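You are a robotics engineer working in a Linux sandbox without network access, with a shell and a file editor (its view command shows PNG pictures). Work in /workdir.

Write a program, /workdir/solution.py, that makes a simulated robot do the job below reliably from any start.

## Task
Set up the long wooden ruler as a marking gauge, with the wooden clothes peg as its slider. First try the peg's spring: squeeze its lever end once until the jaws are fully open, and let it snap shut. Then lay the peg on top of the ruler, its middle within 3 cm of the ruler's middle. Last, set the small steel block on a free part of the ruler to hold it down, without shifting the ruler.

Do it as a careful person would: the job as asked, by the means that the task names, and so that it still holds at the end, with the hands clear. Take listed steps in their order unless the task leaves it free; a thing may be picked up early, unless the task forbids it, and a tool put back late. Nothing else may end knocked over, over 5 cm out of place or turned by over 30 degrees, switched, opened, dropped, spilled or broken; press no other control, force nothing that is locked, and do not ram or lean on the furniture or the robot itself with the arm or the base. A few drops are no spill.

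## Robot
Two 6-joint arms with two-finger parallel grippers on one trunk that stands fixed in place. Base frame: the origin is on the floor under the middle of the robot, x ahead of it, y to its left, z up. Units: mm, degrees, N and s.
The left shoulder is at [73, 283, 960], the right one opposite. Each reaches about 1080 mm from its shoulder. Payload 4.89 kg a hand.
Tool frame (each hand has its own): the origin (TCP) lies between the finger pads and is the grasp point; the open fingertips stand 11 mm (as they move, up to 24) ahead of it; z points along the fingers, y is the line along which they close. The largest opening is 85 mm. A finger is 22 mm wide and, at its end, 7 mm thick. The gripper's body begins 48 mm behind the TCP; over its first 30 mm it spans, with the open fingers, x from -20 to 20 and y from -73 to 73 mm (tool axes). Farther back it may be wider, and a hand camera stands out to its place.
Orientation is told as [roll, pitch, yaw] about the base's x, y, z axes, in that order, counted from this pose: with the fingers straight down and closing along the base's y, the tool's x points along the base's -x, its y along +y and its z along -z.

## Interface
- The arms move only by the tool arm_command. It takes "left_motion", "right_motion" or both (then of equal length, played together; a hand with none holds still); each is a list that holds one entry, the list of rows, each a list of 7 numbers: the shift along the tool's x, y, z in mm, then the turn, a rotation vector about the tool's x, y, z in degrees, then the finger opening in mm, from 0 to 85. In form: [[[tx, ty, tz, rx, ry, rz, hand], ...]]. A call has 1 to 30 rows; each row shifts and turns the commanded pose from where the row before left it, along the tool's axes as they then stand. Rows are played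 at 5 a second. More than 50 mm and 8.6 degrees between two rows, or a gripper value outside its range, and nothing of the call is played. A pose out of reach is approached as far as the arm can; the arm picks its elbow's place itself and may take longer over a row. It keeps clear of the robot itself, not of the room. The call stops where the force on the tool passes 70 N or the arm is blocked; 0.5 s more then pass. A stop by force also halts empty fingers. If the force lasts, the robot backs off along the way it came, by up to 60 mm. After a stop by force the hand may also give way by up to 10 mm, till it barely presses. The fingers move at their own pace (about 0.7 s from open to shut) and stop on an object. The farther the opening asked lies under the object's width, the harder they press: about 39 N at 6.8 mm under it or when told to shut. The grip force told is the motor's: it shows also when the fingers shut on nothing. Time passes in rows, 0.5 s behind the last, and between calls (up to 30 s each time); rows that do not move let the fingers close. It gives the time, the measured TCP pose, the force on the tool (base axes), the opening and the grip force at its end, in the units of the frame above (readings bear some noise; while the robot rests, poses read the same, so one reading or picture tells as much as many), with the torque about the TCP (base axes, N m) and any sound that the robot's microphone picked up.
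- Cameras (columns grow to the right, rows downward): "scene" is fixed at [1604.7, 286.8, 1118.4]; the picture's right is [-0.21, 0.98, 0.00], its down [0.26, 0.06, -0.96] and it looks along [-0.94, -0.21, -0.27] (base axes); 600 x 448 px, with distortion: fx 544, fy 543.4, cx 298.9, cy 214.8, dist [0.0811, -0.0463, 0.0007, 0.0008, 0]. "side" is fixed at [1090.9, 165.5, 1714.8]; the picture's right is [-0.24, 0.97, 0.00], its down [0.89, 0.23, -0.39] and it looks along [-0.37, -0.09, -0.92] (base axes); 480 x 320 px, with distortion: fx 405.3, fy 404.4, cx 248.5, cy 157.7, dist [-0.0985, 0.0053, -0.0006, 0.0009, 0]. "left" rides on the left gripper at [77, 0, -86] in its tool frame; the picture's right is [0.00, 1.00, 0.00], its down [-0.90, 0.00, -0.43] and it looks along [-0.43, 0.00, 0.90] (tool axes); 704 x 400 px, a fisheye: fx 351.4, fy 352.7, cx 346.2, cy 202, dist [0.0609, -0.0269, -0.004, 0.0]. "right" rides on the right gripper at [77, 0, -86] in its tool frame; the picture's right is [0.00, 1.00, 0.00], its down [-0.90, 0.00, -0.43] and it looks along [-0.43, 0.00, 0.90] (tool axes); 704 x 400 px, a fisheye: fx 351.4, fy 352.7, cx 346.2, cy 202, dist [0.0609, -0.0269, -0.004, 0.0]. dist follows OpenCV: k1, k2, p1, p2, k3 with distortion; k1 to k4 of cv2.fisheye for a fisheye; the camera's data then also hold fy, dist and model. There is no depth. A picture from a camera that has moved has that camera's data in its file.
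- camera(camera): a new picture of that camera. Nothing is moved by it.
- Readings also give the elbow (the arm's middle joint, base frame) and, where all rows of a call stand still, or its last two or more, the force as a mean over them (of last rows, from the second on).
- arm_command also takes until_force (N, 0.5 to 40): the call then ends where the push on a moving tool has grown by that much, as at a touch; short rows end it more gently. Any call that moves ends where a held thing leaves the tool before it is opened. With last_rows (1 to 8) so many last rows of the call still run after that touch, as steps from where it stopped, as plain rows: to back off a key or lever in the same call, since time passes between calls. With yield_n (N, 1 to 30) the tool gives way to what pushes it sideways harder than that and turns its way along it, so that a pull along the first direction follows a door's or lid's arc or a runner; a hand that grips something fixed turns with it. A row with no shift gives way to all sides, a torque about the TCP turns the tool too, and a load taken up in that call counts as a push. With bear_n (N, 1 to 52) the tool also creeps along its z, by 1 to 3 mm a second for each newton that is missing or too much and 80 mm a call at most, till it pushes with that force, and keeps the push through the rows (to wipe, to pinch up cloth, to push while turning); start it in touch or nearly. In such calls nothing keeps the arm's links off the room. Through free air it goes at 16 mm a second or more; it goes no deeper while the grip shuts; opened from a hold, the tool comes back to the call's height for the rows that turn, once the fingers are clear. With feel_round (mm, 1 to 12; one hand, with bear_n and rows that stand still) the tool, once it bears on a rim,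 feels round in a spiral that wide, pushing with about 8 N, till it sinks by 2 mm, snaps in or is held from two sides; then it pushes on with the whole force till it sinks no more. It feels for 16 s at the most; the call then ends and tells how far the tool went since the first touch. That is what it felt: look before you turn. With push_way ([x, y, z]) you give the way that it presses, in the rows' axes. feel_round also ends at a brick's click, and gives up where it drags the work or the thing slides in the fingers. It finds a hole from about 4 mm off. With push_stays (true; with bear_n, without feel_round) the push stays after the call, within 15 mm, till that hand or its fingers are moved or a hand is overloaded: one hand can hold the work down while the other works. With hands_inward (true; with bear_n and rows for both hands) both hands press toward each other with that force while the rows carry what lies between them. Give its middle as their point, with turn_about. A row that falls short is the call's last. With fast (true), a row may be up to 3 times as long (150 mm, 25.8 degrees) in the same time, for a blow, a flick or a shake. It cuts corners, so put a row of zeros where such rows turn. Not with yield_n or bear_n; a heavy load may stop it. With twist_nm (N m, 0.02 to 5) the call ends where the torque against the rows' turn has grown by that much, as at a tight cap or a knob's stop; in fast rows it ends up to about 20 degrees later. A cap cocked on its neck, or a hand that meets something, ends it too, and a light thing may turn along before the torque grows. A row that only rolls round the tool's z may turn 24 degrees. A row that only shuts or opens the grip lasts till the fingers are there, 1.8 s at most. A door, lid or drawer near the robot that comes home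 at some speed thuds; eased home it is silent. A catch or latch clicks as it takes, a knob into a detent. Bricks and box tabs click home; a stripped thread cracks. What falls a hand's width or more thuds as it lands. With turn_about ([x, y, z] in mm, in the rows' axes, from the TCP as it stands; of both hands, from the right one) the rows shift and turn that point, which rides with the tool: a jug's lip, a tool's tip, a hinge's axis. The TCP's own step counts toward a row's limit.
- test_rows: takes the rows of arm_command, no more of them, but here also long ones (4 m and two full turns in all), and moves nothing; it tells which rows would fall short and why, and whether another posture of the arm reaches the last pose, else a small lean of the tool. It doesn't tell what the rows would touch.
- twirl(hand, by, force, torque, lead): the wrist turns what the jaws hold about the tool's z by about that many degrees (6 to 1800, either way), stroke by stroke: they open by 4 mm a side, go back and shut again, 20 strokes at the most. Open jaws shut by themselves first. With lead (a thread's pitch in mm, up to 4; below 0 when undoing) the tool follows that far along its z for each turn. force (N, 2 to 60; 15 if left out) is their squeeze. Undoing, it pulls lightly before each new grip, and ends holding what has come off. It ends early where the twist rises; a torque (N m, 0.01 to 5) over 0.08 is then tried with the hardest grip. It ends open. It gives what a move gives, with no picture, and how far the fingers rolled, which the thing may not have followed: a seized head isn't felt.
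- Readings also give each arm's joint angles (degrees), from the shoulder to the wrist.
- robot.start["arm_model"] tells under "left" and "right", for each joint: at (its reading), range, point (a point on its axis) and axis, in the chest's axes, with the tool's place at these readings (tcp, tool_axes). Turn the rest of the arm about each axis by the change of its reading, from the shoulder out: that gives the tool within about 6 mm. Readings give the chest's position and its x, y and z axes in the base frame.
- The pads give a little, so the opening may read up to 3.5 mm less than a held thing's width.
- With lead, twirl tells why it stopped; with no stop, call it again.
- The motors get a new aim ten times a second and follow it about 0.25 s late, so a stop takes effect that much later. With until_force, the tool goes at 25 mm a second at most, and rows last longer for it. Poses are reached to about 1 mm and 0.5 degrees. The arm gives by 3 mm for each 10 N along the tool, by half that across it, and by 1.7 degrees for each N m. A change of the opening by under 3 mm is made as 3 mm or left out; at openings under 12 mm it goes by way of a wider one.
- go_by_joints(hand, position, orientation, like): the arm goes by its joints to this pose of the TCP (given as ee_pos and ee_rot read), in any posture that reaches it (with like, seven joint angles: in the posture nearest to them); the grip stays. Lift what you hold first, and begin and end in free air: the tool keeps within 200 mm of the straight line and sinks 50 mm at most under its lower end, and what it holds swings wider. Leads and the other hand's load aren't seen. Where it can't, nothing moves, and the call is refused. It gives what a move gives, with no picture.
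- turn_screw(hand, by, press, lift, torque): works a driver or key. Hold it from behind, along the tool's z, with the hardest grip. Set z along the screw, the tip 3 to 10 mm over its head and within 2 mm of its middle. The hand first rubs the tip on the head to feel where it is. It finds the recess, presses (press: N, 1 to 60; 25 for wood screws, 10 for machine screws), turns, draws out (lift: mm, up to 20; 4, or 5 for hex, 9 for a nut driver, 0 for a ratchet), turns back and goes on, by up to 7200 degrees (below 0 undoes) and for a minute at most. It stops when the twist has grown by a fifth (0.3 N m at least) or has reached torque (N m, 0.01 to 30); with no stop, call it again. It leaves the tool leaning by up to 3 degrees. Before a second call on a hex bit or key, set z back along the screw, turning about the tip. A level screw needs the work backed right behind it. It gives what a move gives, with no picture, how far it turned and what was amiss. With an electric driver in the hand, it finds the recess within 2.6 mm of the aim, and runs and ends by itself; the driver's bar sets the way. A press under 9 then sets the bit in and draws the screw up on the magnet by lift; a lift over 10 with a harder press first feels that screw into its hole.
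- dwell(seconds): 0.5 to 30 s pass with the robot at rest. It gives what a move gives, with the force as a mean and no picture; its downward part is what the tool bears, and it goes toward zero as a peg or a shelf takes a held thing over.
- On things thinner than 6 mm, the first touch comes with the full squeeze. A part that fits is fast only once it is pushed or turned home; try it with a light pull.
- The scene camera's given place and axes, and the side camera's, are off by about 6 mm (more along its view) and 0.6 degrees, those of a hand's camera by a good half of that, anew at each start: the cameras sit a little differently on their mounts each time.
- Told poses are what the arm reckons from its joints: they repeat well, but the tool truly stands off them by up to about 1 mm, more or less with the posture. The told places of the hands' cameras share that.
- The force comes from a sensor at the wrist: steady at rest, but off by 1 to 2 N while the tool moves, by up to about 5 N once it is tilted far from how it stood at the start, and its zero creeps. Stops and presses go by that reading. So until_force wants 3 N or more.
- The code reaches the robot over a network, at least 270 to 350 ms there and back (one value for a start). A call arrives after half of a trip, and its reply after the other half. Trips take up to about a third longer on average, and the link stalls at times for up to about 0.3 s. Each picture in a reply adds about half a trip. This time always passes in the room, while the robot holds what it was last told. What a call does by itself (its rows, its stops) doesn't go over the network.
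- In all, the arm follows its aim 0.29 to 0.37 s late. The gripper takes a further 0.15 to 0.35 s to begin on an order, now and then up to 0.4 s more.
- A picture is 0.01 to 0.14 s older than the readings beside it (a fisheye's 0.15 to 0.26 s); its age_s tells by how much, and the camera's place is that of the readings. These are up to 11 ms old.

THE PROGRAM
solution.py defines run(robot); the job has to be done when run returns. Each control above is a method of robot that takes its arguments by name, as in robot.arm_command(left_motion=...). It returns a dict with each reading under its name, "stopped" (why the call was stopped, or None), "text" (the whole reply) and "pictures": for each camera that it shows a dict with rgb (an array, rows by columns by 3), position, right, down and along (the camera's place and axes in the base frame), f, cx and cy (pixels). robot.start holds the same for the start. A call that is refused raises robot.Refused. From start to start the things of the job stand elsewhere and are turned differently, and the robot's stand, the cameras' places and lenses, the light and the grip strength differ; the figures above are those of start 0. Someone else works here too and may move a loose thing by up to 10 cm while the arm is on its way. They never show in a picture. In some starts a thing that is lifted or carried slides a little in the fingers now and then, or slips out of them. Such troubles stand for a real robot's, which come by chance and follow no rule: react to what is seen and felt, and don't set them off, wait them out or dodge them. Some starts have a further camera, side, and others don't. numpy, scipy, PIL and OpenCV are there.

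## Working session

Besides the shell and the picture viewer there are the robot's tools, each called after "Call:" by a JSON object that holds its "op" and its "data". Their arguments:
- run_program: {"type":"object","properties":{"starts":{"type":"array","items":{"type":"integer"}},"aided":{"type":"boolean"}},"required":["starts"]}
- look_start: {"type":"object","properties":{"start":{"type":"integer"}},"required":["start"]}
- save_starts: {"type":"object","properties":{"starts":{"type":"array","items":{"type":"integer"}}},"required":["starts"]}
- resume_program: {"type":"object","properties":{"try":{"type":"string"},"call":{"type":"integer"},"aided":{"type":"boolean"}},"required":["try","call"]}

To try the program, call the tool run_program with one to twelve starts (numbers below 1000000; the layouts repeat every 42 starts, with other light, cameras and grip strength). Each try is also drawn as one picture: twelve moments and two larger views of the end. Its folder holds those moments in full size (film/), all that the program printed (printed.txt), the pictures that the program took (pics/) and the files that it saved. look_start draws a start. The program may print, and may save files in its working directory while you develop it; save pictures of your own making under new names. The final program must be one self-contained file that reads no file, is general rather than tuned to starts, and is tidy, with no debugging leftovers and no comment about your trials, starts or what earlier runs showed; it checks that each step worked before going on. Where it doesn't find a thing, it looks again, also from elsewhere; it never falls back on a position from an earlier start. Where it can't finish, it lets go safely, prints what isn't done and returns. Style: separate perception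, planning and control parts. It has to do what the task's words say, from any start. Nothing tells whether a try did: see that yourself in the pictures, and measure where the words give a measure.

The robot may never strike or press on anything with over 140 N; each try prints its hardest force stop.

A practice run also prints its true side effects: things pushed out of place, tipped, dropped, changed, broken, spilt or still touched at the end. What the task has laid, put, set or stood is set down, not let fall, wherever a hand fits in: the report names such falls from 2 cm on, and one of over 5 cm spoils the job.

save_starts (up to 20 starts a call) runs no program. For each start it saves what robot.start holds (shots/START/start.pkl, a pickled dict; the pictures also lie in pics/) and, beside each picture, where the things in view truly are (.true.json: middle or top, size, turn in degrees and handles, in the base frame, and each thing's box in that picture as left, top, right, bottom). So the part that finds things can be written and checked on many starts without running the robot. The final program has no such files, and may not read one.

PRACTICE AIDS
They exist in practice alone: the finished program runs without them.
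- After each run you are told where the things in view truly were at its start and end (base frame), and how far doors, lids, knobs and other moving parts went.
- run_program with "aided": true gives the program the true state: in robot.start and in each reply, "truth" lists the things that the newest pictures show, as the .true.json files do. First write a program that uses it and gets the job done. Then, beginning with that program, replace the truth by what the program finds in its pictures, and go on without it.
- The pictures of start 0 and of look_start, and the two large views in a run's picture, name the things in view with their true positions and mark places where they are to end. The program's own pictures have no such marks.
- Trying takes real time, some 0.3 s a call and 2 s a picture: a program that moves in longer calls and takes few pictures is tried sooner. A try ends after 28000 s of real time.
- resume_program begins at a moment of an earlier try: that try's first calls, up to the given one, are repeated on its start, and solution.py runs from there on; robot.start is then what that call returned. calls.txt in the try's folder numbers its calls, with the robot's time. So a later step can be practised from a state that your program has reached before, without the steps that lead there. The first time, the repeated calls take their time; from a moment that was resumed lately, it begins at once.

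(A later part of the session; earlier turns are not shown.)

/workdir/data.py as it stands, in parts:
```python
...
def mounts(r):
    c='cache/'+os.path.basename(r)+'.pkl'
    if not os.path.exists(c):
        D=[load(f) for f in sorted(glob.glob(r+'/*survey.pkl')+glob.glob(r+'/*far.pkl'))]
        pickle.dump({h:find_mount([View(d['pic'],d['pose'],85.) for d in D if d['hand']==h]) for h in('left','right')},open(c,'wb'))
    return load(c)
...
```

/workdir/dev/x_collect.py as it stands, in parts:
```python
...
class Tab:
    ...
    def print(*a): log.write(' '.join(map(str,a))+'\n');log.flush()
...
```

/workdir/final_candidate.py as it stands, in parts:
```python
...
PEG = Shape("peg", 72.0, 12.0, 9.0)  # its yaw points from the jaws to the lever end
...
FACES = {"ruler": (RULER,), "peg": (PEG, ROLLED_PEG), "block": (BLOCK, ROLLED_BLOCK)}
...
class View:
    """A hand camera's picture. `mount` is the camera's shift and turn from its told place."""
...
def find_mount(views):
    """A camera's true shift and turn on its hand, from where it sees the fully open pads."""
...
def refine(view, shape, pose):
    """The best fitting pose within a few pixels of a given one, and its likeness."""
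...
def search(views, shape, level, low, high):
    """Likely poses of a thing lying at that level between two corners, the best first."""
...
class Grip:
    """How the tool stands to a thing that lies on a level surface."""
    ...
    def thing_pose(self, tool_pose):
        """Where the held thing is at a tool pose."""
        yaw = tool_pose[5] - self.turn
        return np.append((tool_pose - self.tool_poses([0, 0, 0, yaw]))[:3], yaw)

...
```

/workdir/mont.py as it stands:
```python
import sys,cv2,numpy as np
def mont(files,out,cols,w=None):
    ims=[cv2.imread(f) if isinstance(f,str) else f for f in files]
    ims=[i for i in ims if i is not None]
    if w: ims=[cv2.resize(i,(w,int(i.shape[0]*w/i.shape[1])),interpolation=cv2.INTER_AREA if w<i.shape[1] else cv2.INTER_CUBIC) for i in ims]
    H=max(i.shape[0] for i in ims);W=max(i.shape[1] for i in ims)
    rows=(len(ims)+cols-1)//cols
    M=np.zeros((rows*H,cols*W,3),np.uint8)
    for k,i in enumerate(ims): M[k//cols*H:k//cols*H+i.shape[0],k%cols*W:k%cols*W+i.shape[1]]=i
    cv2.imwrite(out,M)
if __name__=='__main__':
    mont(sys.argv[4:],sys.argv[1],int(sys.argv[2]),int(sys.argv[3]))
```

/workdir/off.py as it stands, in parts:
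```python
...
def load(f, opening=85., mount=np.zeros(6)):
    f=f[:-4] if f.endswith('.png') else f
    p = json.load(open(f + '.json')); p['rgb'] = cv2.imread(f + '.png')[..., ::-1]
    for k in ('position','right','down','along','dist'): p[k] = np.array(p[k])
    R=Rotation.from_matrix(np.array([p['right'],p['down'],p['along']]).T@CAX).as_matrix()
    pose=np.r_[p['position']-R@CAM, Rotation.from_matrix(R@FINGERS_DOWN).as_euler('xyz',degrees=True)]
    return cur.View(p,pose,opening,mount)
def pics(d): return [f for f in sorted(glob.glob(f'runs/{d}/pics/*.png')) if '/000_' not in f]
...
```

View /workdir/v/a.png

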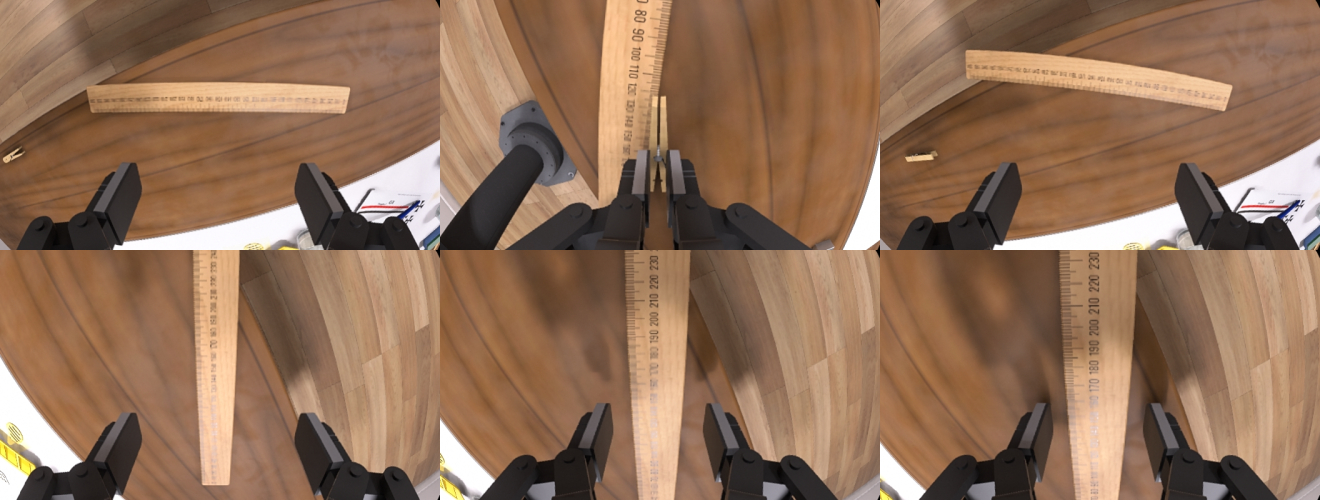

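```bash
cd /workdir && export OMP_NUM_THREADS=1 && python3 - <<'EOF'
from off import *
from mont import mont
P=[f for f in pics('024_start8572') if 51<int(f.split('/')[-1][:3])<=66]
ims=[]
for f in P:
    v=load(f); print(f[-13:],v.tool_pose.round(1).tolist())
for f in P[-2:]: ims.append(cv2.resize((255*(cv2.imread(f)[90:350,250:450]/255.)**.7).astype(np.uint8),None,fx=2,fy=2,interpolation=cv2.INTER_CUBIC))
mont(ims,'v/a.png',2)
EOF
sed -n 48,58p runs/024_start8572/calls.txt | tr '\n' ';'
```

```text
/054_left.png [678.1, -130.3, 856.6, -0.2, -0.2, -90.4]
/056_left.png [677.7, -131.3, 806.6, 0.1, 0.2, -90.4]
/060_left.png [678.8, -131.8, 786.2, 0.4, -0.2, -90.4]
/066_left.png [713.7, 228.9, 803.8, 0.1, -0.1, -110.0]
48 148.3 s arm_command;49 154.4 s arm_command;50 154.7 s camera;51 159.6 s arm_command;52 162.2 s arm_command;53 164.4 s arm_command;54 169.2 s arm_command;55 169.5 s camera;56 174.2 s arm_command;57 178.8 s arm_command;58 179.2 s camera;
```

View /workdir/v/a.png

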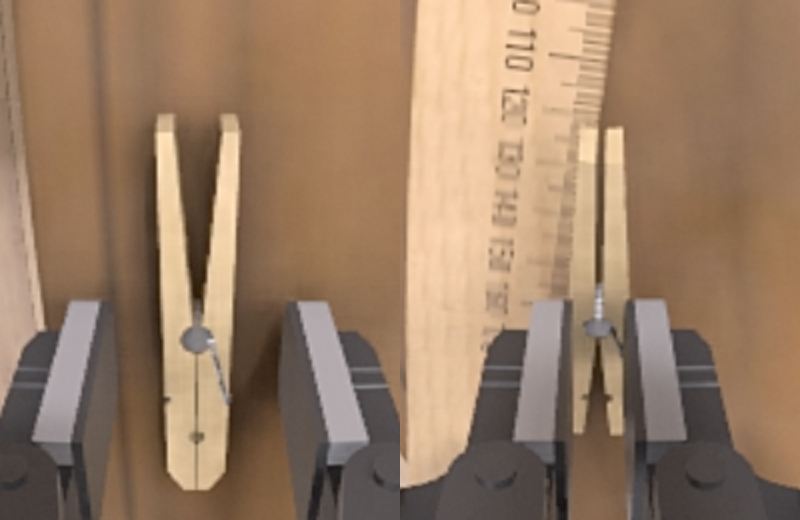

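```bash
cd /workdir && export OMP_NUM_THREADS=1 && cat > t24.py <<'EOF'
from off import *
import re, ast
M=pickle.load(open('cache/mounts.pkl','rb')); out={}
def held(v,g):
    p=g.thing_pose(v.tool_pose)
    F=[refine(v,g.shape,p-[0,0,dz,0])[1] for dz in (0,3,6)]
    return F[0],max(F),3*int(np.argmax(F))
for d in sorted(glob.glob('runs/01[145]_*')+glob.glob('runs/02[23]_*')):
    L=open(d+'/log.txt').read().split('\n')
    for i,l in enumerate(L):
        if l.startswith('CARRY') and 'None' not in l: w=l.split(); h=w[1]; g=Grip(FACES[w[2]][0],*ast.literal_eval(re.search(r'\[.*?\]',l).group(0)))
        if 'shows_ruler' in l and L[i-1].startswith('look'):
            a=list(pickle.load(open(f'{d}/{int(L[i-1].split()[1]):02d}.pkl','rb')))
            if (d[5:],h) in M: a[3]=M[d[5:],h][0]
            out.setdefault((g.shape.name,g.by_ends),[]).append((*held(View(*a),g),a[2]-g.span,g.lean,d[5:],L[i-1].split()[1]))
for k,v in out.items():
    A=np.array([r[:4] for r in v]); print(k,len(v),np.percentile(A[:,1],[0,10,50]).round(2),'sunk',(A[:,2]>0).sum(),'width',A[:,3].min().round(1),A[:,3].max().round(1),[(round(float(r[1]),2),*r[4:]) for r in sorted(v,key=lambda r:r[1])[:3]])
P=pics('024_start8572'); m=find_mount([load(f) for f in P[:3]])
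print(held(load('runs/024_start8572/pics/066_left.png',10,m),Grip(PEG,180,0,0,-5.)))
EOF
python3 t24.py
```

```text
('peg', False) 35 [0.11 0.23 0.42] sunk 4 width -3.6 -0.7 [(0.11, 0, '011_start90', '29'), (0.18, 0, '015_start122', '15'), (0.23, 0, '015_start91', '19')]
('block', False) 39 [0.3  0.37 0.44] sunk 25 width -0.3 0.2 [(0.3, -30, '014_start105', '24'), (0.34, 0, '023_start4673', '38'), (0.35, -6, '023_start113', '40')]
('peg', True) 5 [0.56 0.63 0.75] sunk 1 width -0.1 0.1 [(0.56, 39, '011_start93', '19'), (0.73, -3, '022_start4673', '21'), (0.75, -9, '015_start120', '15')]
('block', True) 4 [0.55 0.58 0.68] sunk 1 width -0.1 0.0 [(0.55, -9, '015_start118', '20'), (0.65, -18, '015_start120', '20'), (0.7, -6, '014_start99', '20')]
(np.float64(0.09125847057118669), np.float64(0.13743078957349572), 6)
```

```bash
cd /workdir && md5sum solution.py final_candidate.py && wc -l dev/*.py && cat build.sh && cat dev/a_head.py dev/c_plan.py
```

```text
9c2fbd5612b5a2cf82ef3ac1940013b2  solution.py
9c2fbd5612b5a2cf82ef3ac1940013b2  final_candidate.py
   97 dev/a_head.py
  143 dev/b_table.py
  141 dev/b_things.py
  153 dev/b_view.py
   29 dev/base.py
  339 dev/c_plan.py
  110 dev/d_arm.py
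  250 dev/e_job.py
   71 dev/x_collect.py
    8 dev/x_probe.py
   22 dev/z_fault.py
   25 dev/z_log.py
   12 dev/z_quit.py
    8 dev/z_refind.py
   22 dev/z_roll.py
 1430 total
#!/bin/bash
cd /workdir
cat dev/a_head.py dev/b_view.py dev/b_things.py dev/b_table.py dev/c_plan.py dev/d_arm.py dev/e_job.py "$@" > solution.py
python3 -c "import solution"
"""Marking gauge: try the peg's spring, lay the peg on the ruler, weigh the ruler down.

Units are mm, degrees and N in the robot's base frame. A tool pose is
[x, y, z, roll, pitch, yaw]; a thing's pose is [x, y, z of its underside, yaw of its length].
"""
from dataclasses import dataclass
from functools import lru_cache

import cv2
import numpy as np
from scipy import ndimage, optimize
from scipy.spatial.transform import Rotation


# ======================================================================================
# What is known beforehand: the things and the gripper
# ======================================================================================

@dataclass(frozen=True)
class Shape:
    """A thing's size as it lies on one of its faces."""

    name: str
    length: float
    width: float
    height: float


RULER = Shape("ruler", 312.0, 34.0, 3.0)
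PEG = Shape("peg", 72.0, 12.0, 9.0)  # its yaw points from the jaws to the lever end
ROLLED_PEG = Shape("peg", 72.0, 9.0, 12.0)
BLOCK = Shape("block", 50.0, 25.0, 15.0)
ROLLED_BLOCK = Shape("block", 50.0, 15.0, 25.0)
FACES = {"ruler": (RULER,), "peg": (PEG, ROLLED_PEG), "block": (BLOCK, ROLLED_BLOCK)}
PEG_FULL_GAPE = 14.0

WORK_AREA = np.array([[560.0, -600.0], [1180.0, 700.0]])  # two corners of what the arms cover
FULL_OPENING = 85.0
FINGER_WIDTH = 22.0
FINGER_THICKNESS = 7.0
PAD_GIVE = 0.5
FINGERS_DOWN = np.diag([-1.0, 1.0, -1.0])


def fingertip_reach(opening):
    """How far the fingertips stand ahead of the TCP; they swing on an arc as they close."""
    return np.sqrt(57.15 ** 2 - (opening / 2 - 6.3) ** 2) - 32.9


def fingertip_corners(opening):
    """The outer corners of both fingertips, in the tool frame."""
    return np.array([[x * FINGER_WIDTH / 2, y * (opening / 2 + FINGER_THICKNESS),
                      fingertip_reach(opening)] for x in (-1, 1) for y in (-1, 1)])


def tool_axes(angles):
    """The tool's axes, as columns, for one or many [roll, pitch, yaw]."""
    return Rotation.from_euler("xyz", angles, degrees=True).as_matrix() @ FINGERS_DOWN


def wrap(angle, period=360.0):
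    return (angle + period / 2) % period - period / 2


def turned(points, yaw):
    """Points [x, y, ...] turned about the vertical."""
    points = np.asarray(points, float)
    cos, sin = np.cos(np.radians(yaw)), np.sin(np.radians(yaw))
    x, y, *rest = np.moveaxis(points, -1, 0)
    return np.stack(np.broadcast_arrays(cos * x - sin * y, sin * x + cos * y, *rest), axis=-1)


def to_base(pose, points):
    """Points given in a thing's own frame, in the base frame."""
    return turned(points, pose[..., 3]) + pose[..., :3]


def to_thing(pose, points):
    """The [x, y] of base frame points in a thing's own frame."""
    return turned(np.asarray(points)[..., :2] - pose[:2], -pose[3])


def distance_to(shape, pose, points):
    """Level distance from points to a thing's footprint."""
    beyond = np.abs(to_thing(pose, points)) - [shape.length / 2, shape.width / 2]
    return np.linalg.norm(np.maximum(beyond, 0.0), axis=-1)


def yaw_period(shape):
    """The turn after which a thing looks the same again."""
    return 360.0 if shape is PEG else 180.0


def is_near(shape, pose, other, shift, turn):
    """Whether two poses of a thing differ by less than that shift and turn."""
    return (np.linalg.norm(other[:2] - pose[:2]) < shift
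            and abs(wrap(other[3] - pose[3], yaw_period(shape))) < turn)


# ======================================================================================
# Planning
# ======================================================================================

class Reach:
    """Which tool poses one arm can take, worked out from its joint model."""

    STRETCH_SPARE = 7.0
    ROLL_SPARE = 4.0

    def __init__(self, model, chest_position, chest_axes):
        point = np.array(model["point"]) @ chest_axes + chest_position
        tcp = np.array(model["tcp"]) @ chest_axes + chest_position
        _, hinge, _, _, _, swivel, roll = np.array(model["axis"]) @ chest_axes
        wrist = point[5] + swivel * ((point[6] - point[5]) @ swivel)
        links = np.diff(point[[1, 3, 4]], axis=0)
        self.shoulder = point[0]
        self.tool_length = abs((tcp - wrist) @ roll)
        self.wrist_length = np.linalg.norm(wrist - point[5])
        self.side_step = (wrist - self.shoulder) @ hinge
        self.arm_length = np.linalg.norm(np.cross(links, hinge), axis=1).sum()
        self.roll_limit = model["range"][6][1]

    def posture(self, poses):
        """For each tool pose: the distance from shoulder to wrist, and the wrist's roll."""
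        axes = tool_axes(poses[:, 3:])
        wrist = poses[:, :3] - self.tool_length * axes[:, :, 2] - self.shoulder
        radius = np.maximum(np.hypot(wrist[:, 0], wrist[:, 1]), abs(self.side_step))
        swing = np.arctan2(wrist[:, 1], wrist[:, 0]) - np.arcsin(self.side_step / radius)
        hinge = turned([0.0, 1.0, 0.0], np.degrees(swing))
        swivel = np.cross(axes[:, :, 2], hinge)
        swivel /= np.linalg.norm(swivel, axis=1, keepdims=True)
        arm = wrist - self.wrist_length * swivel - self.side_step * hinge
        roll = np.arctan2((swivel * axes[:, :, 1]).sum(1), -(swivel * axes[:, :, 0]).sum(1))
        return np.linalg.norm(arm, axis=1), np.degrees(roll)

    def allows(self, poses, caution=1.0):
        stretch, roll = self.posture(np.atleast_2d(poses))
        return ((stretch < self.arm_length - caution * self.STRETCH_SPARE)
                & (np.abs(roll) < self.roll_limit - caution * self.ROLL_SPARE))

    def drawn_in(self, poses):
        """The poses, each moved toward the shoulder as far as it takes to be reached."""
        poses = np.array(poses, float, ndmin=2)
        limit = self.arm_length - self.STRETCH_SPARE / 2
        for _ in range(8):
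            excess = np.maximum(self.posture(poses)[0] - limit, 0.0)
            outward = poses[:, :2] - self.shoulder[:2]
            poses[:, :2] -= outward * (excess / np.linalg.norm(outward, axis=1))[:, None]
        return poses

    def change(self, start, end):
        """From one tool pose to another, turning the way round that the wrist allows."""
        short = np.append(end[:5] - start[:5], wrap(end[5] - start[5]))
        roll = self.posture(start + np.linspace(0, 1, 20)[:, None] * short)[1]
        if np.abs(np.diff(roll)).max() > 180.0:
            short[5] -= np.copysign(360.0, short[5])
        return short

    def allows_line(self, start, end):
        line = start + np.linspace(0, 1, 20)[:, None] * self.change(start, end)
        return self.allows(line, caution=0.0).all()


@dataclass(frozen=True)
class Grip:
    """How the tool stands to a thing that lies on a level surface."""

    shape: Shape
    turn: float         # the tool's yaw less the thing's: 0 or 180 takes the sides, else the ends
    lean: float         # pitch about the closing line, to reach farther
    skew: float = 0.0   # roll, to reach farther still
    along: float = 0.0  # from the thing's middle, along its length
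    rise: float = 0.0   # extra height, for fingers that have to close above the ruler
    rolling: bool = False  # by the very tips, so that the thing can be set on its next face

    @property
    def by_ends(self):
        return self.turn % 180 != 0

    @property
    def span(self):
        return self.shape.length if self.by_ends else self.shape.width

    @property
    def opening(self):
        return min(self.span + 18.0, FULL_OPENING)

    @property
    def cost(self):
        """Upright grips on the sides are the surest, and a low camera sees least."""
        ends = self.shape.length / self.shape.width if self.by_ends else 0.0
        low_camera = max(-self.lean - 15.0, 0.0)
        return (abs(self.lean) * (1 + abs(self.lean) / 12) + 2 * low_camera
                + 12 * abs(self.skew) + 5 * ends + 60 * self.rise + abs(self.along) / 20)

    def tool_poses(self, thing_poses):
        """The tool poses that take this grip, the fingertips just clear of the surface."""
        thing_poses = np.asarray(thing_poses, float)
        axes = tool_axes([self.skew, self.lean, self.turn])
        corners = np.vstack([fingertip_corners(self.span - 2.0), fingertip_corners(self.opening)])
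        clearance = self.rise + np.interp(self.shape.height, [3, 9, 12, 15], [0.0, 2.0, 2.0, 3.0])
        low_corner = -FINGER_WIDTH / 2 * np.clip(self.lean / 40.0, -0.7, 0.7)
        pinch = axes @ [low_corner, 0.0, fingertip_reach(self.span) - self.shape.height / 3]
        if self.rolling:
            clearance -= 1.0
            pinch = axes @ [low_corner / 2, 0.0, fingertip_reach(self.span)]
        tcp = [self.along - pinch[0], -pinch[1], clearance - (corners @ axes[2]).min()]
        angles = np.broadcast_arrays(self.skew, self.lean, thing_poses[..., 3] + self.turn)
        return np.concatenate([to_base(thing_poses, tcp), np.stack(angles, axis=-1)], axis=-1)

    def thing_pose(self, tool_pose):
        """Where the held thing is at a tool pose."""
        yaw = tool_pose[5] - self.turn
        return np.append((tool_pose - self.tool_poses([0, 0, 0, yaw]))[:3], yaw)

    def has_room(self, thing_poses, neighbours):
        """Whether the open fingers miss the neighbouring things."""
        thing_poses = np.atleast_2d(thing_poses)
        fingers = [[x * FINGER_WIDTH / 2, side * y, 0.0] for x in (-1, 0, 1) for side in (-1, 1)
                   for y in (self.span / 2, self.opening / 2 + FINGER_THICKNESS + 2)]
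        fingers = to_base(thing_poses[:, None], turned(fingers, self.turn) + [self.along, 0, 0])
        room = np.ones(len(thing_poses), bool)
        for other in neighbours:
            below = other.pose[2] + other.shape.height < thing_poses[:, 2] + self.rise + 1.0
            room &= below | (distance_to(other.shape, other.pose, fingers).min(axis=1) > 2.0)
        return room


def carrying_grips(shape):
    """All grips to carry a thing by, the best first. The peg is taken ahead of its spring."""
    skews = (0, -5, 5, -10, 10, -15, 15) if shape is BLOCK else (0,)
    grips = [Grip(shape, turn, lean, skew, -5.0 if shape is PEG and turn % 180 == 0 else 0.0, rise)
             for turn in (0, 90, 180, 270) for lean in range(-42, 49, 3) for skew in skews
             for rise in (0.0, RULER.height) if skew == 0 or abs(lean) > 20]
    return sorted(grips, key=lambda grip: grip.cost)


def rolling_grips(shape):
    """Pairs of grips, a quarter turn apart, that take a rolled thing and set it on its flat."""
    flat = FACES[shape.name][0]
    return [(Grip(shape, turn, first, rolling=True), Grip(flat, turn, second, rolling=True))
            for turn in (90, 270) for first, second in ((48, -42), (-42, 48))]


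def lever_grips(leverage):
    """Grips whose pads begin that far behind the peg's spring, the camera over its jaws."""
    return [Grip(PEG, 0, lean, along=leverage + FINGER_WIDTH / 2) for lean in (0, -3, 3)]


def survey_poses(side):
    """Three lookouts for the hand on the left (1) or right (-1); the last faces the robot."""
    return np.array([[710 + 20 * side, 330 * side, 1060, 0, 0, 0],
                     [820 + 20 * side, 100 * side, 1060, 0, 8, 0],
                     [920, 150 * side, 990, 0, 25, 140 * side]], float)


def rest_pose(side):
    return np.array([560, 480 * side, 1000, 0, 0, 0], float)


@dataclass
class Carry:
    """One hand takes a thing from where it lies to a goal, `height` above the table."""

    hand: str
    grip: Grip
    end_grip: Grip
    goal: np.ndarray
    height: float


class Planner:
    """Chooses hands, grips and, where one hand cannot do it all, a stop on the table."""

    CARRY_COST = 70.0
    CARRY_CLEARANCE = 15.0
    CLUTTER_HEIGHT = 30.0
    BLOCK_GAP = 28.0
    VIEWING_DISTANCE = 150.0

    def __init__(self, reaches, scene):
        self.reaches = reaches
        self.scene = scene

    def vantage(self, place, heading):
        """A hand and a tool pose that points at the place, facing along or against a heading."""
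        for tilt in (0, 15, 30, 45):
            for hand in self._nearest_hands(place):
                reach = self.reaches[hand]
                hinge = np.cross(place[:3] - reach.shoulder, [0, 0, 1])
                lean = Rotation.from_rotvec(tilt * hinge / np.linalg.norm(hinge), degrees=True)
                turns = Rotation.from_euler("z", [[heading], [heading + 180]], degrees=True)
                angles = (lean * turns).as_euler("xyz", degrees=True)
                tcp = place[:3] - self.VIEWING_DISTANCE * tool_axes(angles)[:, :, 2]
                poses = np.hstack([tcp, angles])
                pose = poses[np.abs(reach.posture(poses)[1]).argmin()]
                if reach.allows(pose)[0]:
                    return hand, pose
        return hand, reach.drawn_in(pose)[0]

    def search_places(self, thing):
        """Places all over the table to look for a thing at, the nearest to its last one first."""
        table = self.scene.table
        places = [np.array([table.near_edge + x, y, table.height])
                  for x in (90, 280) for y in (-400, -130, 130, 400)]
        return sorted(places, key=lambda place: np.linalg.norm(place - thing.pose[:3]))

    def squeeze(self, leverage):
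        """The hand and grip that can squeeze the peg where it lies, or None."""
        peg = self.scene.peg
        return next(((hand, grip) for grip in lever_grips(leverage)
                     for hand in self._nearest_hands(peg.pose)
                     if peg.shape is PEG and self._can_take(hand, grip, peg.pose)[0]), None)

    def carry(self, thing, leverage=None):
        """The next carry on the thing's way to the ruler, or None if there is no way.

        With a leverage, the carry has to end on the table, where the peg can be squeezed.
        """
        flat = FACES[thing.shape.name][0]
        seats, seat_costs = self._seats(thing)
        stops, stop_costs = self._stops(thing)
        onward_costs = self._onward_costs(flat, stops, seats, seat_costs)
        via_costs = stop_costs + self.CARRY_COST + onward_costs
        if leverage:
            via_costs += self._unless_takeable(lever_grips(leverage)[:1], stops)
            seat_costs += np.inf

        plain = [(grip, grip) for grip in carrying_grips(thing.shape)]
        if thing.shape is flat:
            return self._cheapest(thing, plain, np.vstack([seats, stops]),
                                  np.concatenate([seat_costs, via_costs]))
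        rolls = rolling_grips(thing.shape)
        stop_costs += self._unless_takeable([grip for grip, _ in rolls], stops)
        return (self._cheapest(thing, rolls, stops, via_costs)
                or self._cheapest(thing, plain, stops, stop_costs))

    def slide_ruler(self, goal):
        """A way to slide the ruler over the table by a free part of it, or None."""
        ruler = self.scene.ruler
        yaw = ruler.pose[3] + wrap(goal[3] - ruler.pose[3], yaw_period(RULER))
        goal = np.array([*goal[:2], ruler.pose[2], yaw])
        grips = [Grip(RULER, turn, 0, along=along) for turn in (0, 180)
                 for along in (0, -65, 65, -130, 130)]
        return self._cheapest(ruler, list(zip(grips, grips)), goal[None], np.zeros(1))

    def _cheapest(self, thing, grip_pairs, goals, goal_costs):
        best, best_cost = None, np.inf
        for grip, end_grip in grip_pairs:
            for hand, reach in self.reaches.items():
                if (grip.cost + goal_costs.min(initial=np.inf) >= best_cost
                        or not self._can_take(hand, grip, thing.pose)[0]):
                    continue
                start, ends = grip.tool_poses(thing.pose), end_grip.tool_poses(goals)
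                roll, end_rolls = reach.posture(start[None])[1], reach.posture(ends)[1]
                costs = grip.cost + goal_costs + 0.03 * abs(roll) + 0.05 * abs(end_rolls - roll)
                costs[~self._can_take(hand, end_grip, goals)] = np.inf
                for index in np.argsort(costs)[:20]:
                    if costs[index] < best_cost and reach.allows_line(start, ends[index]):
                        height = self._carrying_height(thing, goals[index])
                        best = Carry(hand, grip, end_grip, goals[index], height)
                        best_cost = costs[index]
        return best

    def _nearest_hands(self, place):
        return sorted(self.reaches,
                      key=lambda hand: np.linalg.norm(self.reaches[hand].shoulder - place[:3]))

    def _neighbours(self, shape):
        return [other for other in self.scene.things if other.shape.name != shape.name]

    def _can_take(self, hand, grip, thing_poses, caution=1.0):
        return (self.reaches[hand].allows(grip.tool_poses(thing_poses), caution)
                & grip.has_room(thing_poses, self._neighbours(grip.shape)))

    def _unless_takeable(self, grips, thing_poses):
        """An endless cost for each pose at which no hand has one of the grips in easy reach."""
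        takeable = [self._can_take(hand, grip, thing_poses, caution=3.0)
                    for hand in self.reaches for grip in grips]
        return np.where(np.any(takeable, axis=0), 0.0, np.inf)

    def _carrying_height(self, thing, goal):
        """Clear of what lies along the way, yet so low that nothing can fall far."""
        if thing is self.scene.ruler:
            return 0.0
        table, way = self.scene.table, np.linspace(thing.pose, goal, 40)
        tops = [other.pose[2] + other.shape.height - table.height
                for other in self._neighbours(thing.shape)
                if other.shape is RULER or distance_to(other.shape, other.pose, way).min() < 48.0]
        if (np.linalg.norm(way[:, None, :2] - table.clutter[:, :2], axis=-1) < 40.0).any():
            tops.append(self.CLUTTER_HEIGHT)
        return max(tops) + self.CARRY_CLEARANCE

    def _seats(self, thing):
        """Poses on the ruler where the thing may end, with a cost for each."""
        ruler = self.scene.ruler.pose
        places = [0.0]
        if thing is self.scene.block:
            peg = to_thing(ruler, self.scene.peg.pose)[0]
            apart = (PEG.length + BLOCK.length) / 2 + self.BLOCK_GAP
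            places = [peg - apart, peg + apart]
        seats, costs = [], []
        for place in places:
            point = to_base(ruler, [place, 0.0, RULER.height])
            overhang = max(self.scene.table.near_edge + 60.0 - point[0], 0.0)
            cost = 4 * overhang + 0.05 * np.linalg.norm(point - thing.pose[:3])
            for turn in range(0, 360, 30):
                seats.append([*point, ruler[3] + turn])
                costs.append(cost + (120.0 if turn % 180 else 0.0))
        return np.array(seats), np.array(costs)

    def _stops(self, thing):
        """Free poses on the table, the roomier and nearer the way the cheaper."""
        table = self.scene.table
        room = np.min([table.room, *(distance_to(other.shape, other.pose, table.spots)
                                     for other in self._neighbours(thing.shape))], axis=0)
        roomy = room > thing.shape.length / 2 + 8.0
        spots, room = table.spots[roomy], room[roomy]
        way = sum(np.linalg.norm(spots - end.pose[:2], axis=1) for end in (thing, self.scene.ruler))
        costs = 0.02 * way + 1.5 * np.maximum(80.0 - room, 0.0)
        yaws = range(0, 360, 20)
        stops = np.array([[*spot, table.height, yaw] for spot in spots for yaw in yaws])
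        return stops.reshape(-1, 4), np.repeat(costs, len(yaws))

    def _onward_costs(self, shape, stops, seats, seat_costs):
        """For each stop, what the cheapest carry from there onto the ruler costs."""
        costs = np.full(len(stops), np.inf)
        plain_grips = [grip for grip in carrying_grips(shape) if not (grip.skew or grip.rise)]
        for hand in self.reaches:
            for grip in plain_grips:
                seated = self._can_take(hand, grip, seats)
                cost = grip.cost + seat_costs[seated].min(initial=np.inf)
                dearer = np.flatnonzero(costs > cost)
                if len(dearer):
                    costs[dearer[self._can_take(hand, grip, stops[dearer], caution=2.5)]] = cost
        return costs
```

```bash
cd /workdir && cat dev/d_arm.py
```

```text
# ======================================================================================
# Control
# ======================================================================================

class Setback(Exception):
    """A move did not work out, but can be tried again after a new look."""


class Unfinished(Exception):
    """The job cannot go on."""


def raised(pose, height):
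    return pose + [0, 0, height, 0, 0, 0]


class Arm:
    """Moves one arm by tool poses in the base frame. Both arms share the newest readings."""

    ROWS_PER_CALL = 30
    TOUCH_FORCE = 4.0
    MOST_BUMPS = 3

    def __init__(self, robot, hand, readings):
        self.robot, self.hand, self.readings = robot, hand, readings
        self.reach = Reach(robot.start["arm_model"][hand],
                           np.array(readings["chest position"]), np.array(readings["chest axes"]))
        self.side = np.sign(self.reach.shoulder[1])
        self.opening = FULL_OPENING
        self.holds_something = False
        self.bumps = 0
        self.mount = np.zeros(6)

    @property
    def pose(self):
        return np.array([*self.readings[self.hand + "_ee_pos"],
                         *self.readings[self.hand + "_ee_rot"]])

    @property
    def width(self):
        return self.readings[self.hand + "_gripper_width"]

    @property
    def fingertip_height(self):
        return self.pose[2] + (fingertip_corners(self.width) @ tool_axes(self.pose[3:])[2]).min()

    def look(self):
        picture = self.robot.camera(camera=self.hand)["pictures"][self.hand]
        return View(picture, self.pose, self.width, self.mount)

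    def set_fingers(self, opening):
        self.opening = float(np.clip(opening, 0.0, FULL_OPENING))
        self._send([[0.0] * 6 + [self.opening]] * 2)

    def move(self, goal, pace=1.0):
        """Goes there in a line, easing in and out."""
        start = self.pose
        change = self.reach.change(start, goal)
        steps = max(np.linalg.norm(change[:3]) / 42.0, np.linalg.norm(change[3:]) / 7.0) / pace
        shares = (1 - np.cos(np.linspace(0, np.pi, int(steps * np.pi / 2) + 3)[1:])) / 2
        loaded = self.holds_something
        stopped = self._follow(start + np.append(shares, 1.0)[:, None] * change)
        if loaded and not self.holds_something:
            raise Setback("the load slipped out")
        if stopped:
            self.bumps += 1
            raise (Setback if self.bumps < self.MOST_BUMPS else Unfinished)(f"the arm {stopped}")

    def move_exactly(self, goal, pace=1.0):
        goal = self.reach.drawn_in(goal)[0]
        for _ in range(2):
            if self._miss(goal) > 0.7:
                self.move(goal, pace)
        if self._miss(goal) > 4.0:
            raise Setback(f"the {self.hand} arm fell short of its goal")

    def feel_toward(self, goal):
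        """Creeps toward the goal. True if it was stopped on the way, as by a touch."""
        start = self.pose
        change = self.reach.change(start, goal)
        shares = np.linspace(0, 1, int(np.linalg.norm(change[:3]) / 2.0) + 2)[1:]
        return bool(self._follow(start + shares[:, None] * change, until_force=self.TOUCH_FORCE))

    def _miss(self, goal):
        return max(np.abs(goal - self.pose)[:5].max(), abs(wrap(goal[5] - self.pose[5])))

    def _follow(self, poses, **options):
        poses = np.vstack([self.pose, self.reach.drawn_in(poses)])
        axes = tool_axes(poses[:, 3:])
        rows = []
        for shift, before, after in zip(np.diff(poses[:, :3], axis=0), axes, axes[1:]):
            turn = Rotation.from_matrix(before.T @ after).as_rotvec(degrees=True)
            parts = int(max(np.linalg.norm(shift) / 49.0, np.linalg.norm(turn) / 8.5)) + 1
            for part in range(parts):
                now = before @ Rotation.from_rotvec(turn * part / parts, degrees=True).as_matrix()
                rows.append([*(shift @ now / parts), *(turn / parts), self.opening])
        for first in range(0, len(rows), self.ROWS_PER_CALL):
            stopped = self._send(rows[first:first + self.ROWS_PER_CALL], **options)
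            if stopped:
                return stopped
        return None

    def _send(self, rows, **options):
        motion = {self.hand + "_motion": [np.array(rows, float).tolist()]}
        self.readings.update(self.robot.arm_command(**motion, **options))
        squeezing = self.readings[self.hand + "_grip_force"] > 5.0
        self.holds_something = squeezing and self.width > self.opening + 3.0
        return self.readings["stopped"]
```

```bash
cd /workdir && cat dev/e_job.py
```

```text
class Job:
    """Makes one move at a time, and decides on the next from what it then sees."""

    MOST_MOVES = 40
    HOVER = 70.0
    SQUEEZE = 14.0  # how far the opening asked lies under a held thing's width

    def __init__(self, robot):
        readings = dict(robot.start)
        self.arms = {hand: Arm(robot, hand, readings) for hand in ("left", "right")}
        self.arm = self.arms["right"]
        self.scene = self.planner = None
        self.leverage = 27.0  # from the peg's spring to where the pads press its lever
        self.spring_tried = False
        self.doubted_ruler = None
        self.ruler_home = None  # where the ruler belongs, while a fall has it out of place
        self.ruler_slides_left = 3

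    def work(self):
        for _ in range(self.MOST_MOVES):
            try:
                self.clear_hand()
                if self.scene is None:
                    self.survey()
                self.take_stock()
                if not self.undone():
                    return
                self.next_move()
            except Setback as setback:
                print(f"Looking again, as {setback}.")
        raise Unfinished("too many setbacks")

    def withdraw(self):
        self.clear_hand()
        self.arm.move(rest_pose(self.arm.side))

    def undone(self):
        scene = self.scene
        steps = {"try the peg's spring": self.spring_tried,
                 "lay the peg on the ruler's middle": scene and self.is_placed(scene.peg),
                 "set the block on the ruler": scene and self.is_placed(scene.block),
                 "keep the ruler in its place": self.ruler_home is None}
        return [step for step, done in steps.items() if not done]

    def is_placed(self, thing):
        return self.scene.is_seated(thing) and not thing.dropped

    def next_move(self):
        scene, planner = self.scene, self.planner
        if (self.ruler_home is not None and self.ruler_slides_left
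                and (slide := planner.slide_ruler(self.ruler_home))):
            print("Sliding the ruler back to its place.")
            self.ruler_slides_left -= 1
            self.carry(scene.ruler, slide)
        elif not self.spring_tried:
            if squeeze := planner.squeeze(self.leverage):
                self.try_spring(*squeeze)
            else:
                self.carry(scene.peg, planner.carry(scene.peg, self.leverage))
        elif not self.is_placed(scene.peg):
            self.bring_to_ruler(scene.peg)
        elif not self.is_placed(scene.block):
            self.bring_to_ruler(scene.block)
        else:
            raise Unfinished("the ruler cannot be put back")

    def bring_to_ruler(self, thing):
        """What fell onto its seat is laid anew, unless no hand can take it there."""
        plan = self.planner.carry(thing)
        if plan is None and self.scene.is_seated(thing):
            thing.dropped = False
        else:
            self.carry(thing, plan)

    # ---- looking ---------------------------------------------------------------------

    def survey(self):
        """Looks over the table with both hands, and finds out how their cameras sit."""
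        views = []
        for hand in self.arms:
            arm, told = self.take_turn(hand), []
            for pose in survey_poses(arm.side):
                arm.move(pose)
                told.append(arm.look())
            arm.mount = find_mount(told)
            views += [View(view.picture, view.tool_pose, view.opening, arm.mount) for view in told]
        self.scene = Scene(views)
        self.planner = Planner({hand: arm.reach for hand, arm in self.arms.items()}, self.scene)

    def take_stock(self):
        """Checks the ruler and what should lie on it, then looks for whatever is missing."""
        scene, ruler = self.scene, self.scene.ruler
        home = self.ruler_home
        if home is None and any(thing.upset for thing in scene.things):
            home = ruler.pose.copy()
        expected = [thing for thing in scene.things if scene.is_over_ruler(thing.pose)]
        view = self.look_at(ruler.pose, ruler.pose[3] + 90.0)
        for thing in expected:
            scene.follow(view, thing)
        for thing in scene.things:
            if thing.upset or not thing.seen:
                self.look_for(thing)
        self.ruler_home = home if home is not None and scene.ruler_is_knocked_from(home) else None

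    def look_at(self, place, heading):
        hand, pose = self.planner.vantage(place, heading)
        arm = self.take_turn(hand)
        arm.move(pose)
        return arm.look()

    def look_for(self, thing):
        """Looks where the thing was, then all over the table, then closely where it was again."""
        swing = 12 if thing is self.scene.ruler else 45  # only crosswise does the ruler fit in view
        searches = [(place, 90, 220.0, Scene.SURE)
                    for place in (thing.pose, *self.planner.search_places(thing))]
        for place, turn, within, least in (*searches, (thing.pose, 90 - swing, 60.0, Scene.FAIR)):
            views = [self.look_at(place, thing.pose[3] + turn + side * swing) for side in (1, -1)]
            if self.scene.find(views, thing, place, within, least):
                thing.upset = False
                return
        raise Unfinished(f"the {thing.shape.name} is nowhere to be seen")

    def ruler_is_below(self):
        """A doubt counts only once for a pose at which the ruler was then seen again."""
        ruler, doubted = self.scene.ruler.pose, self.doubted_ruler
        if self.scene.shows_ruler(self.arm.look()):
            return True
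        self.doubted_ruler = ruler.copy()
        return doubted is not None and is_near(RULER, doubted, ruler, shift=4.0, turn=2.0)

    # ---- handling --------------------------------------------------------------------

    def try_spring(self, hand, grip):
        """Squeezes the lever end where the peg lies, and lets go of it at once."""
        arm, peg = self.take_turn(hand), self.scene.peg
        self.reach_for(peg, grip)
        arm.set_fingers(0.0)
        squeezed = arm.look()
        arm.set_fingers(grip.opening)
        released = arm.look()

        seen, felt = seen_gape(squeezed, peg.pose), felt_gape(squeezed.opening, self.leverage)
        self.scene.follow(released, peg)
        peg.upset = not peg.seen
        if max(seen, felt) < PEG_FULL_GAPE - 1.5:
            self.leverage = np.clip(self.leverage + (2.0 if felt else -2.0), 23.0, 31.0)
            raise Setback("the peg's jaws did not open fully")
        if seen_gape(released, peg.pose) > PEG_FULL_GAPE / 2:
            raise Unfinished("the peg's jaws did not snap shut")
        self.spring_tried = True

    def carry(self, thing, plan):
        """Takes the thing to the plan's goal, or back again if the ruler has gone from there."""
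        if plan is None:
            raise Unfinished(f"no hand can take the {thing.shape.name} where it has to go")
        arm, scene = self.take_turn(plan.hand), self.scene
        self.reach_for(thing, plan.grip)
        thing.seen, thing.upset, thing.dropped = False, True, True
        arm.set_fingers(plan.grip.span - self.SQUEEZE)
        if abs(arm.width - plan.grip.span) > 4.5:
            raise Setback(f"the fingers missed the {thing.shape.name}")

        onto_ruler = thing is not scene.ruler and scene.is_over_ruler(plan.goal)
        level = scene.table.height + plan.height
        above_start = raised(plan.grip.tool_poses(thing.pose), level - thing.pose[2])
        above_goal = raised(plan.end_grip.tool_poses(plan.goal), level - plan.goal[2])
        try:
            arm.move(above_start, pace=0.5)
            arm.move_exactly(above_goal, pace=0.6)
            if onto_ruler and not self.ruler_is_below():
                print(f"Taking the {thing.shape.name} back, as the ruler is not where it was.")
                arm.move_exactly(above_start, pace=0.6)
            self.lower_load()
        finally:
            scene.expect(thing, plan.end_grip.thing_pose(arm.pose))
        if not arm.holds_something:
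            raise Setback("the load slipped out on its way down")
        thing.shape, thing.upset, thing.dropped = plan.end_grip.shape, False, False
        self.let_go()
        self.clear_hand()
        if not scene.is_over_ruler(thing.pose):
            scene.follow(arm.look(), thing, least=Scene.SURE)
            thing.upset |= not thing.seen

    def reach_for(self, thing, grip):
        """Brings the open fingers down round the thing, watching it all the way."""
        arm, scene = self.arm, self.scene

        def checked_goal():
            view = arm.look()
            if not (scene.shows_ruler(view) if thing is scene.ruler
                    else scene.follow(view, thing, least=Scene.TRACE)):
                raise Setback(f"the {thing.shape.name} is not where it was")
            return grip.tool_poses(thing.pose)

        arm.move(raised(grip.tool_poses(thing.pose), self.HOVER))
        goal = checked_goal()
        arm.opening = grip.opening
        arm.move_exactly(raised(goal, max(thing.shape.height, BLOCK.height) + 5.0))
        touched = arm.feel_toward(raised(checked_goal(), -20.0))
        surface = arm.fingertip_height
        if not touched or surface - thing.pose[2] > (6.0 if scene.table_felt else 18.0):
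            thing.seen = False
            raise Setback(f"the fingers did not find the surface under the {thing.shape.name}")
        scene.note_touch(surface)
        excess = max(surface - thing.pose[2] - grip.rise, 0.0)
        arm.move_exactly(raised(grip.tool_poses(thing.pose), excess))
        arm.move_exactly(raised(checked_goal(), excess))

    def lower_load(self):
        """Lowers what the hand holds till it rests; a touch high up is felt for once more."""
        arm, table = self.arm, self.scene.table
        for _ in range(2):
            arm.feel_toward(raised(arm.pose, table.height - arm.fingertip_height - 6.0))
            if arm.fingertip_height < table.height + 11.0 or not arm.holds_something:
                return

    def let_go(self):
        self.arm.set_fingers(self.arm.width + 18.0)

    def clear_hand(self):
        """Sets down whatever the working hand holds, and lifts the hand clear."""
        arm = self.arm
        if arm.holds_something:
            self.lower_load()
            self.let_go()
        if self.scene and arm.fingertip_height < self.scene.table.height + self.HOVER - 10.0:
            arm.move(raised(arm.pose, self.HOVER), pace=0.5)
        if arm.opening < FULL_OPENING:
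            arm.set_fingers(FULL_OPENING)

    def take_turn(self, hand):
        """Makes this hand the working one; the other goes out of its way."""
        if self.arm.hand != hand:
            self.arm.move(rest_pose(self.arm.side))
            self.arm = self.arms[hand]
        return self.arm


def run(robot):
    job = Job(robot)
    for stage in (job.work, job.withdraw):
        try:
            stage()
        except (Setback, Unfinished, robot.Refused) as trouble:
            print(f"Had to stop: {trouble}.")
    undone = job.undone()
    print(f"Not done: {'; '.join(undone)}." if undone else "The marking gauge is set up.")
```

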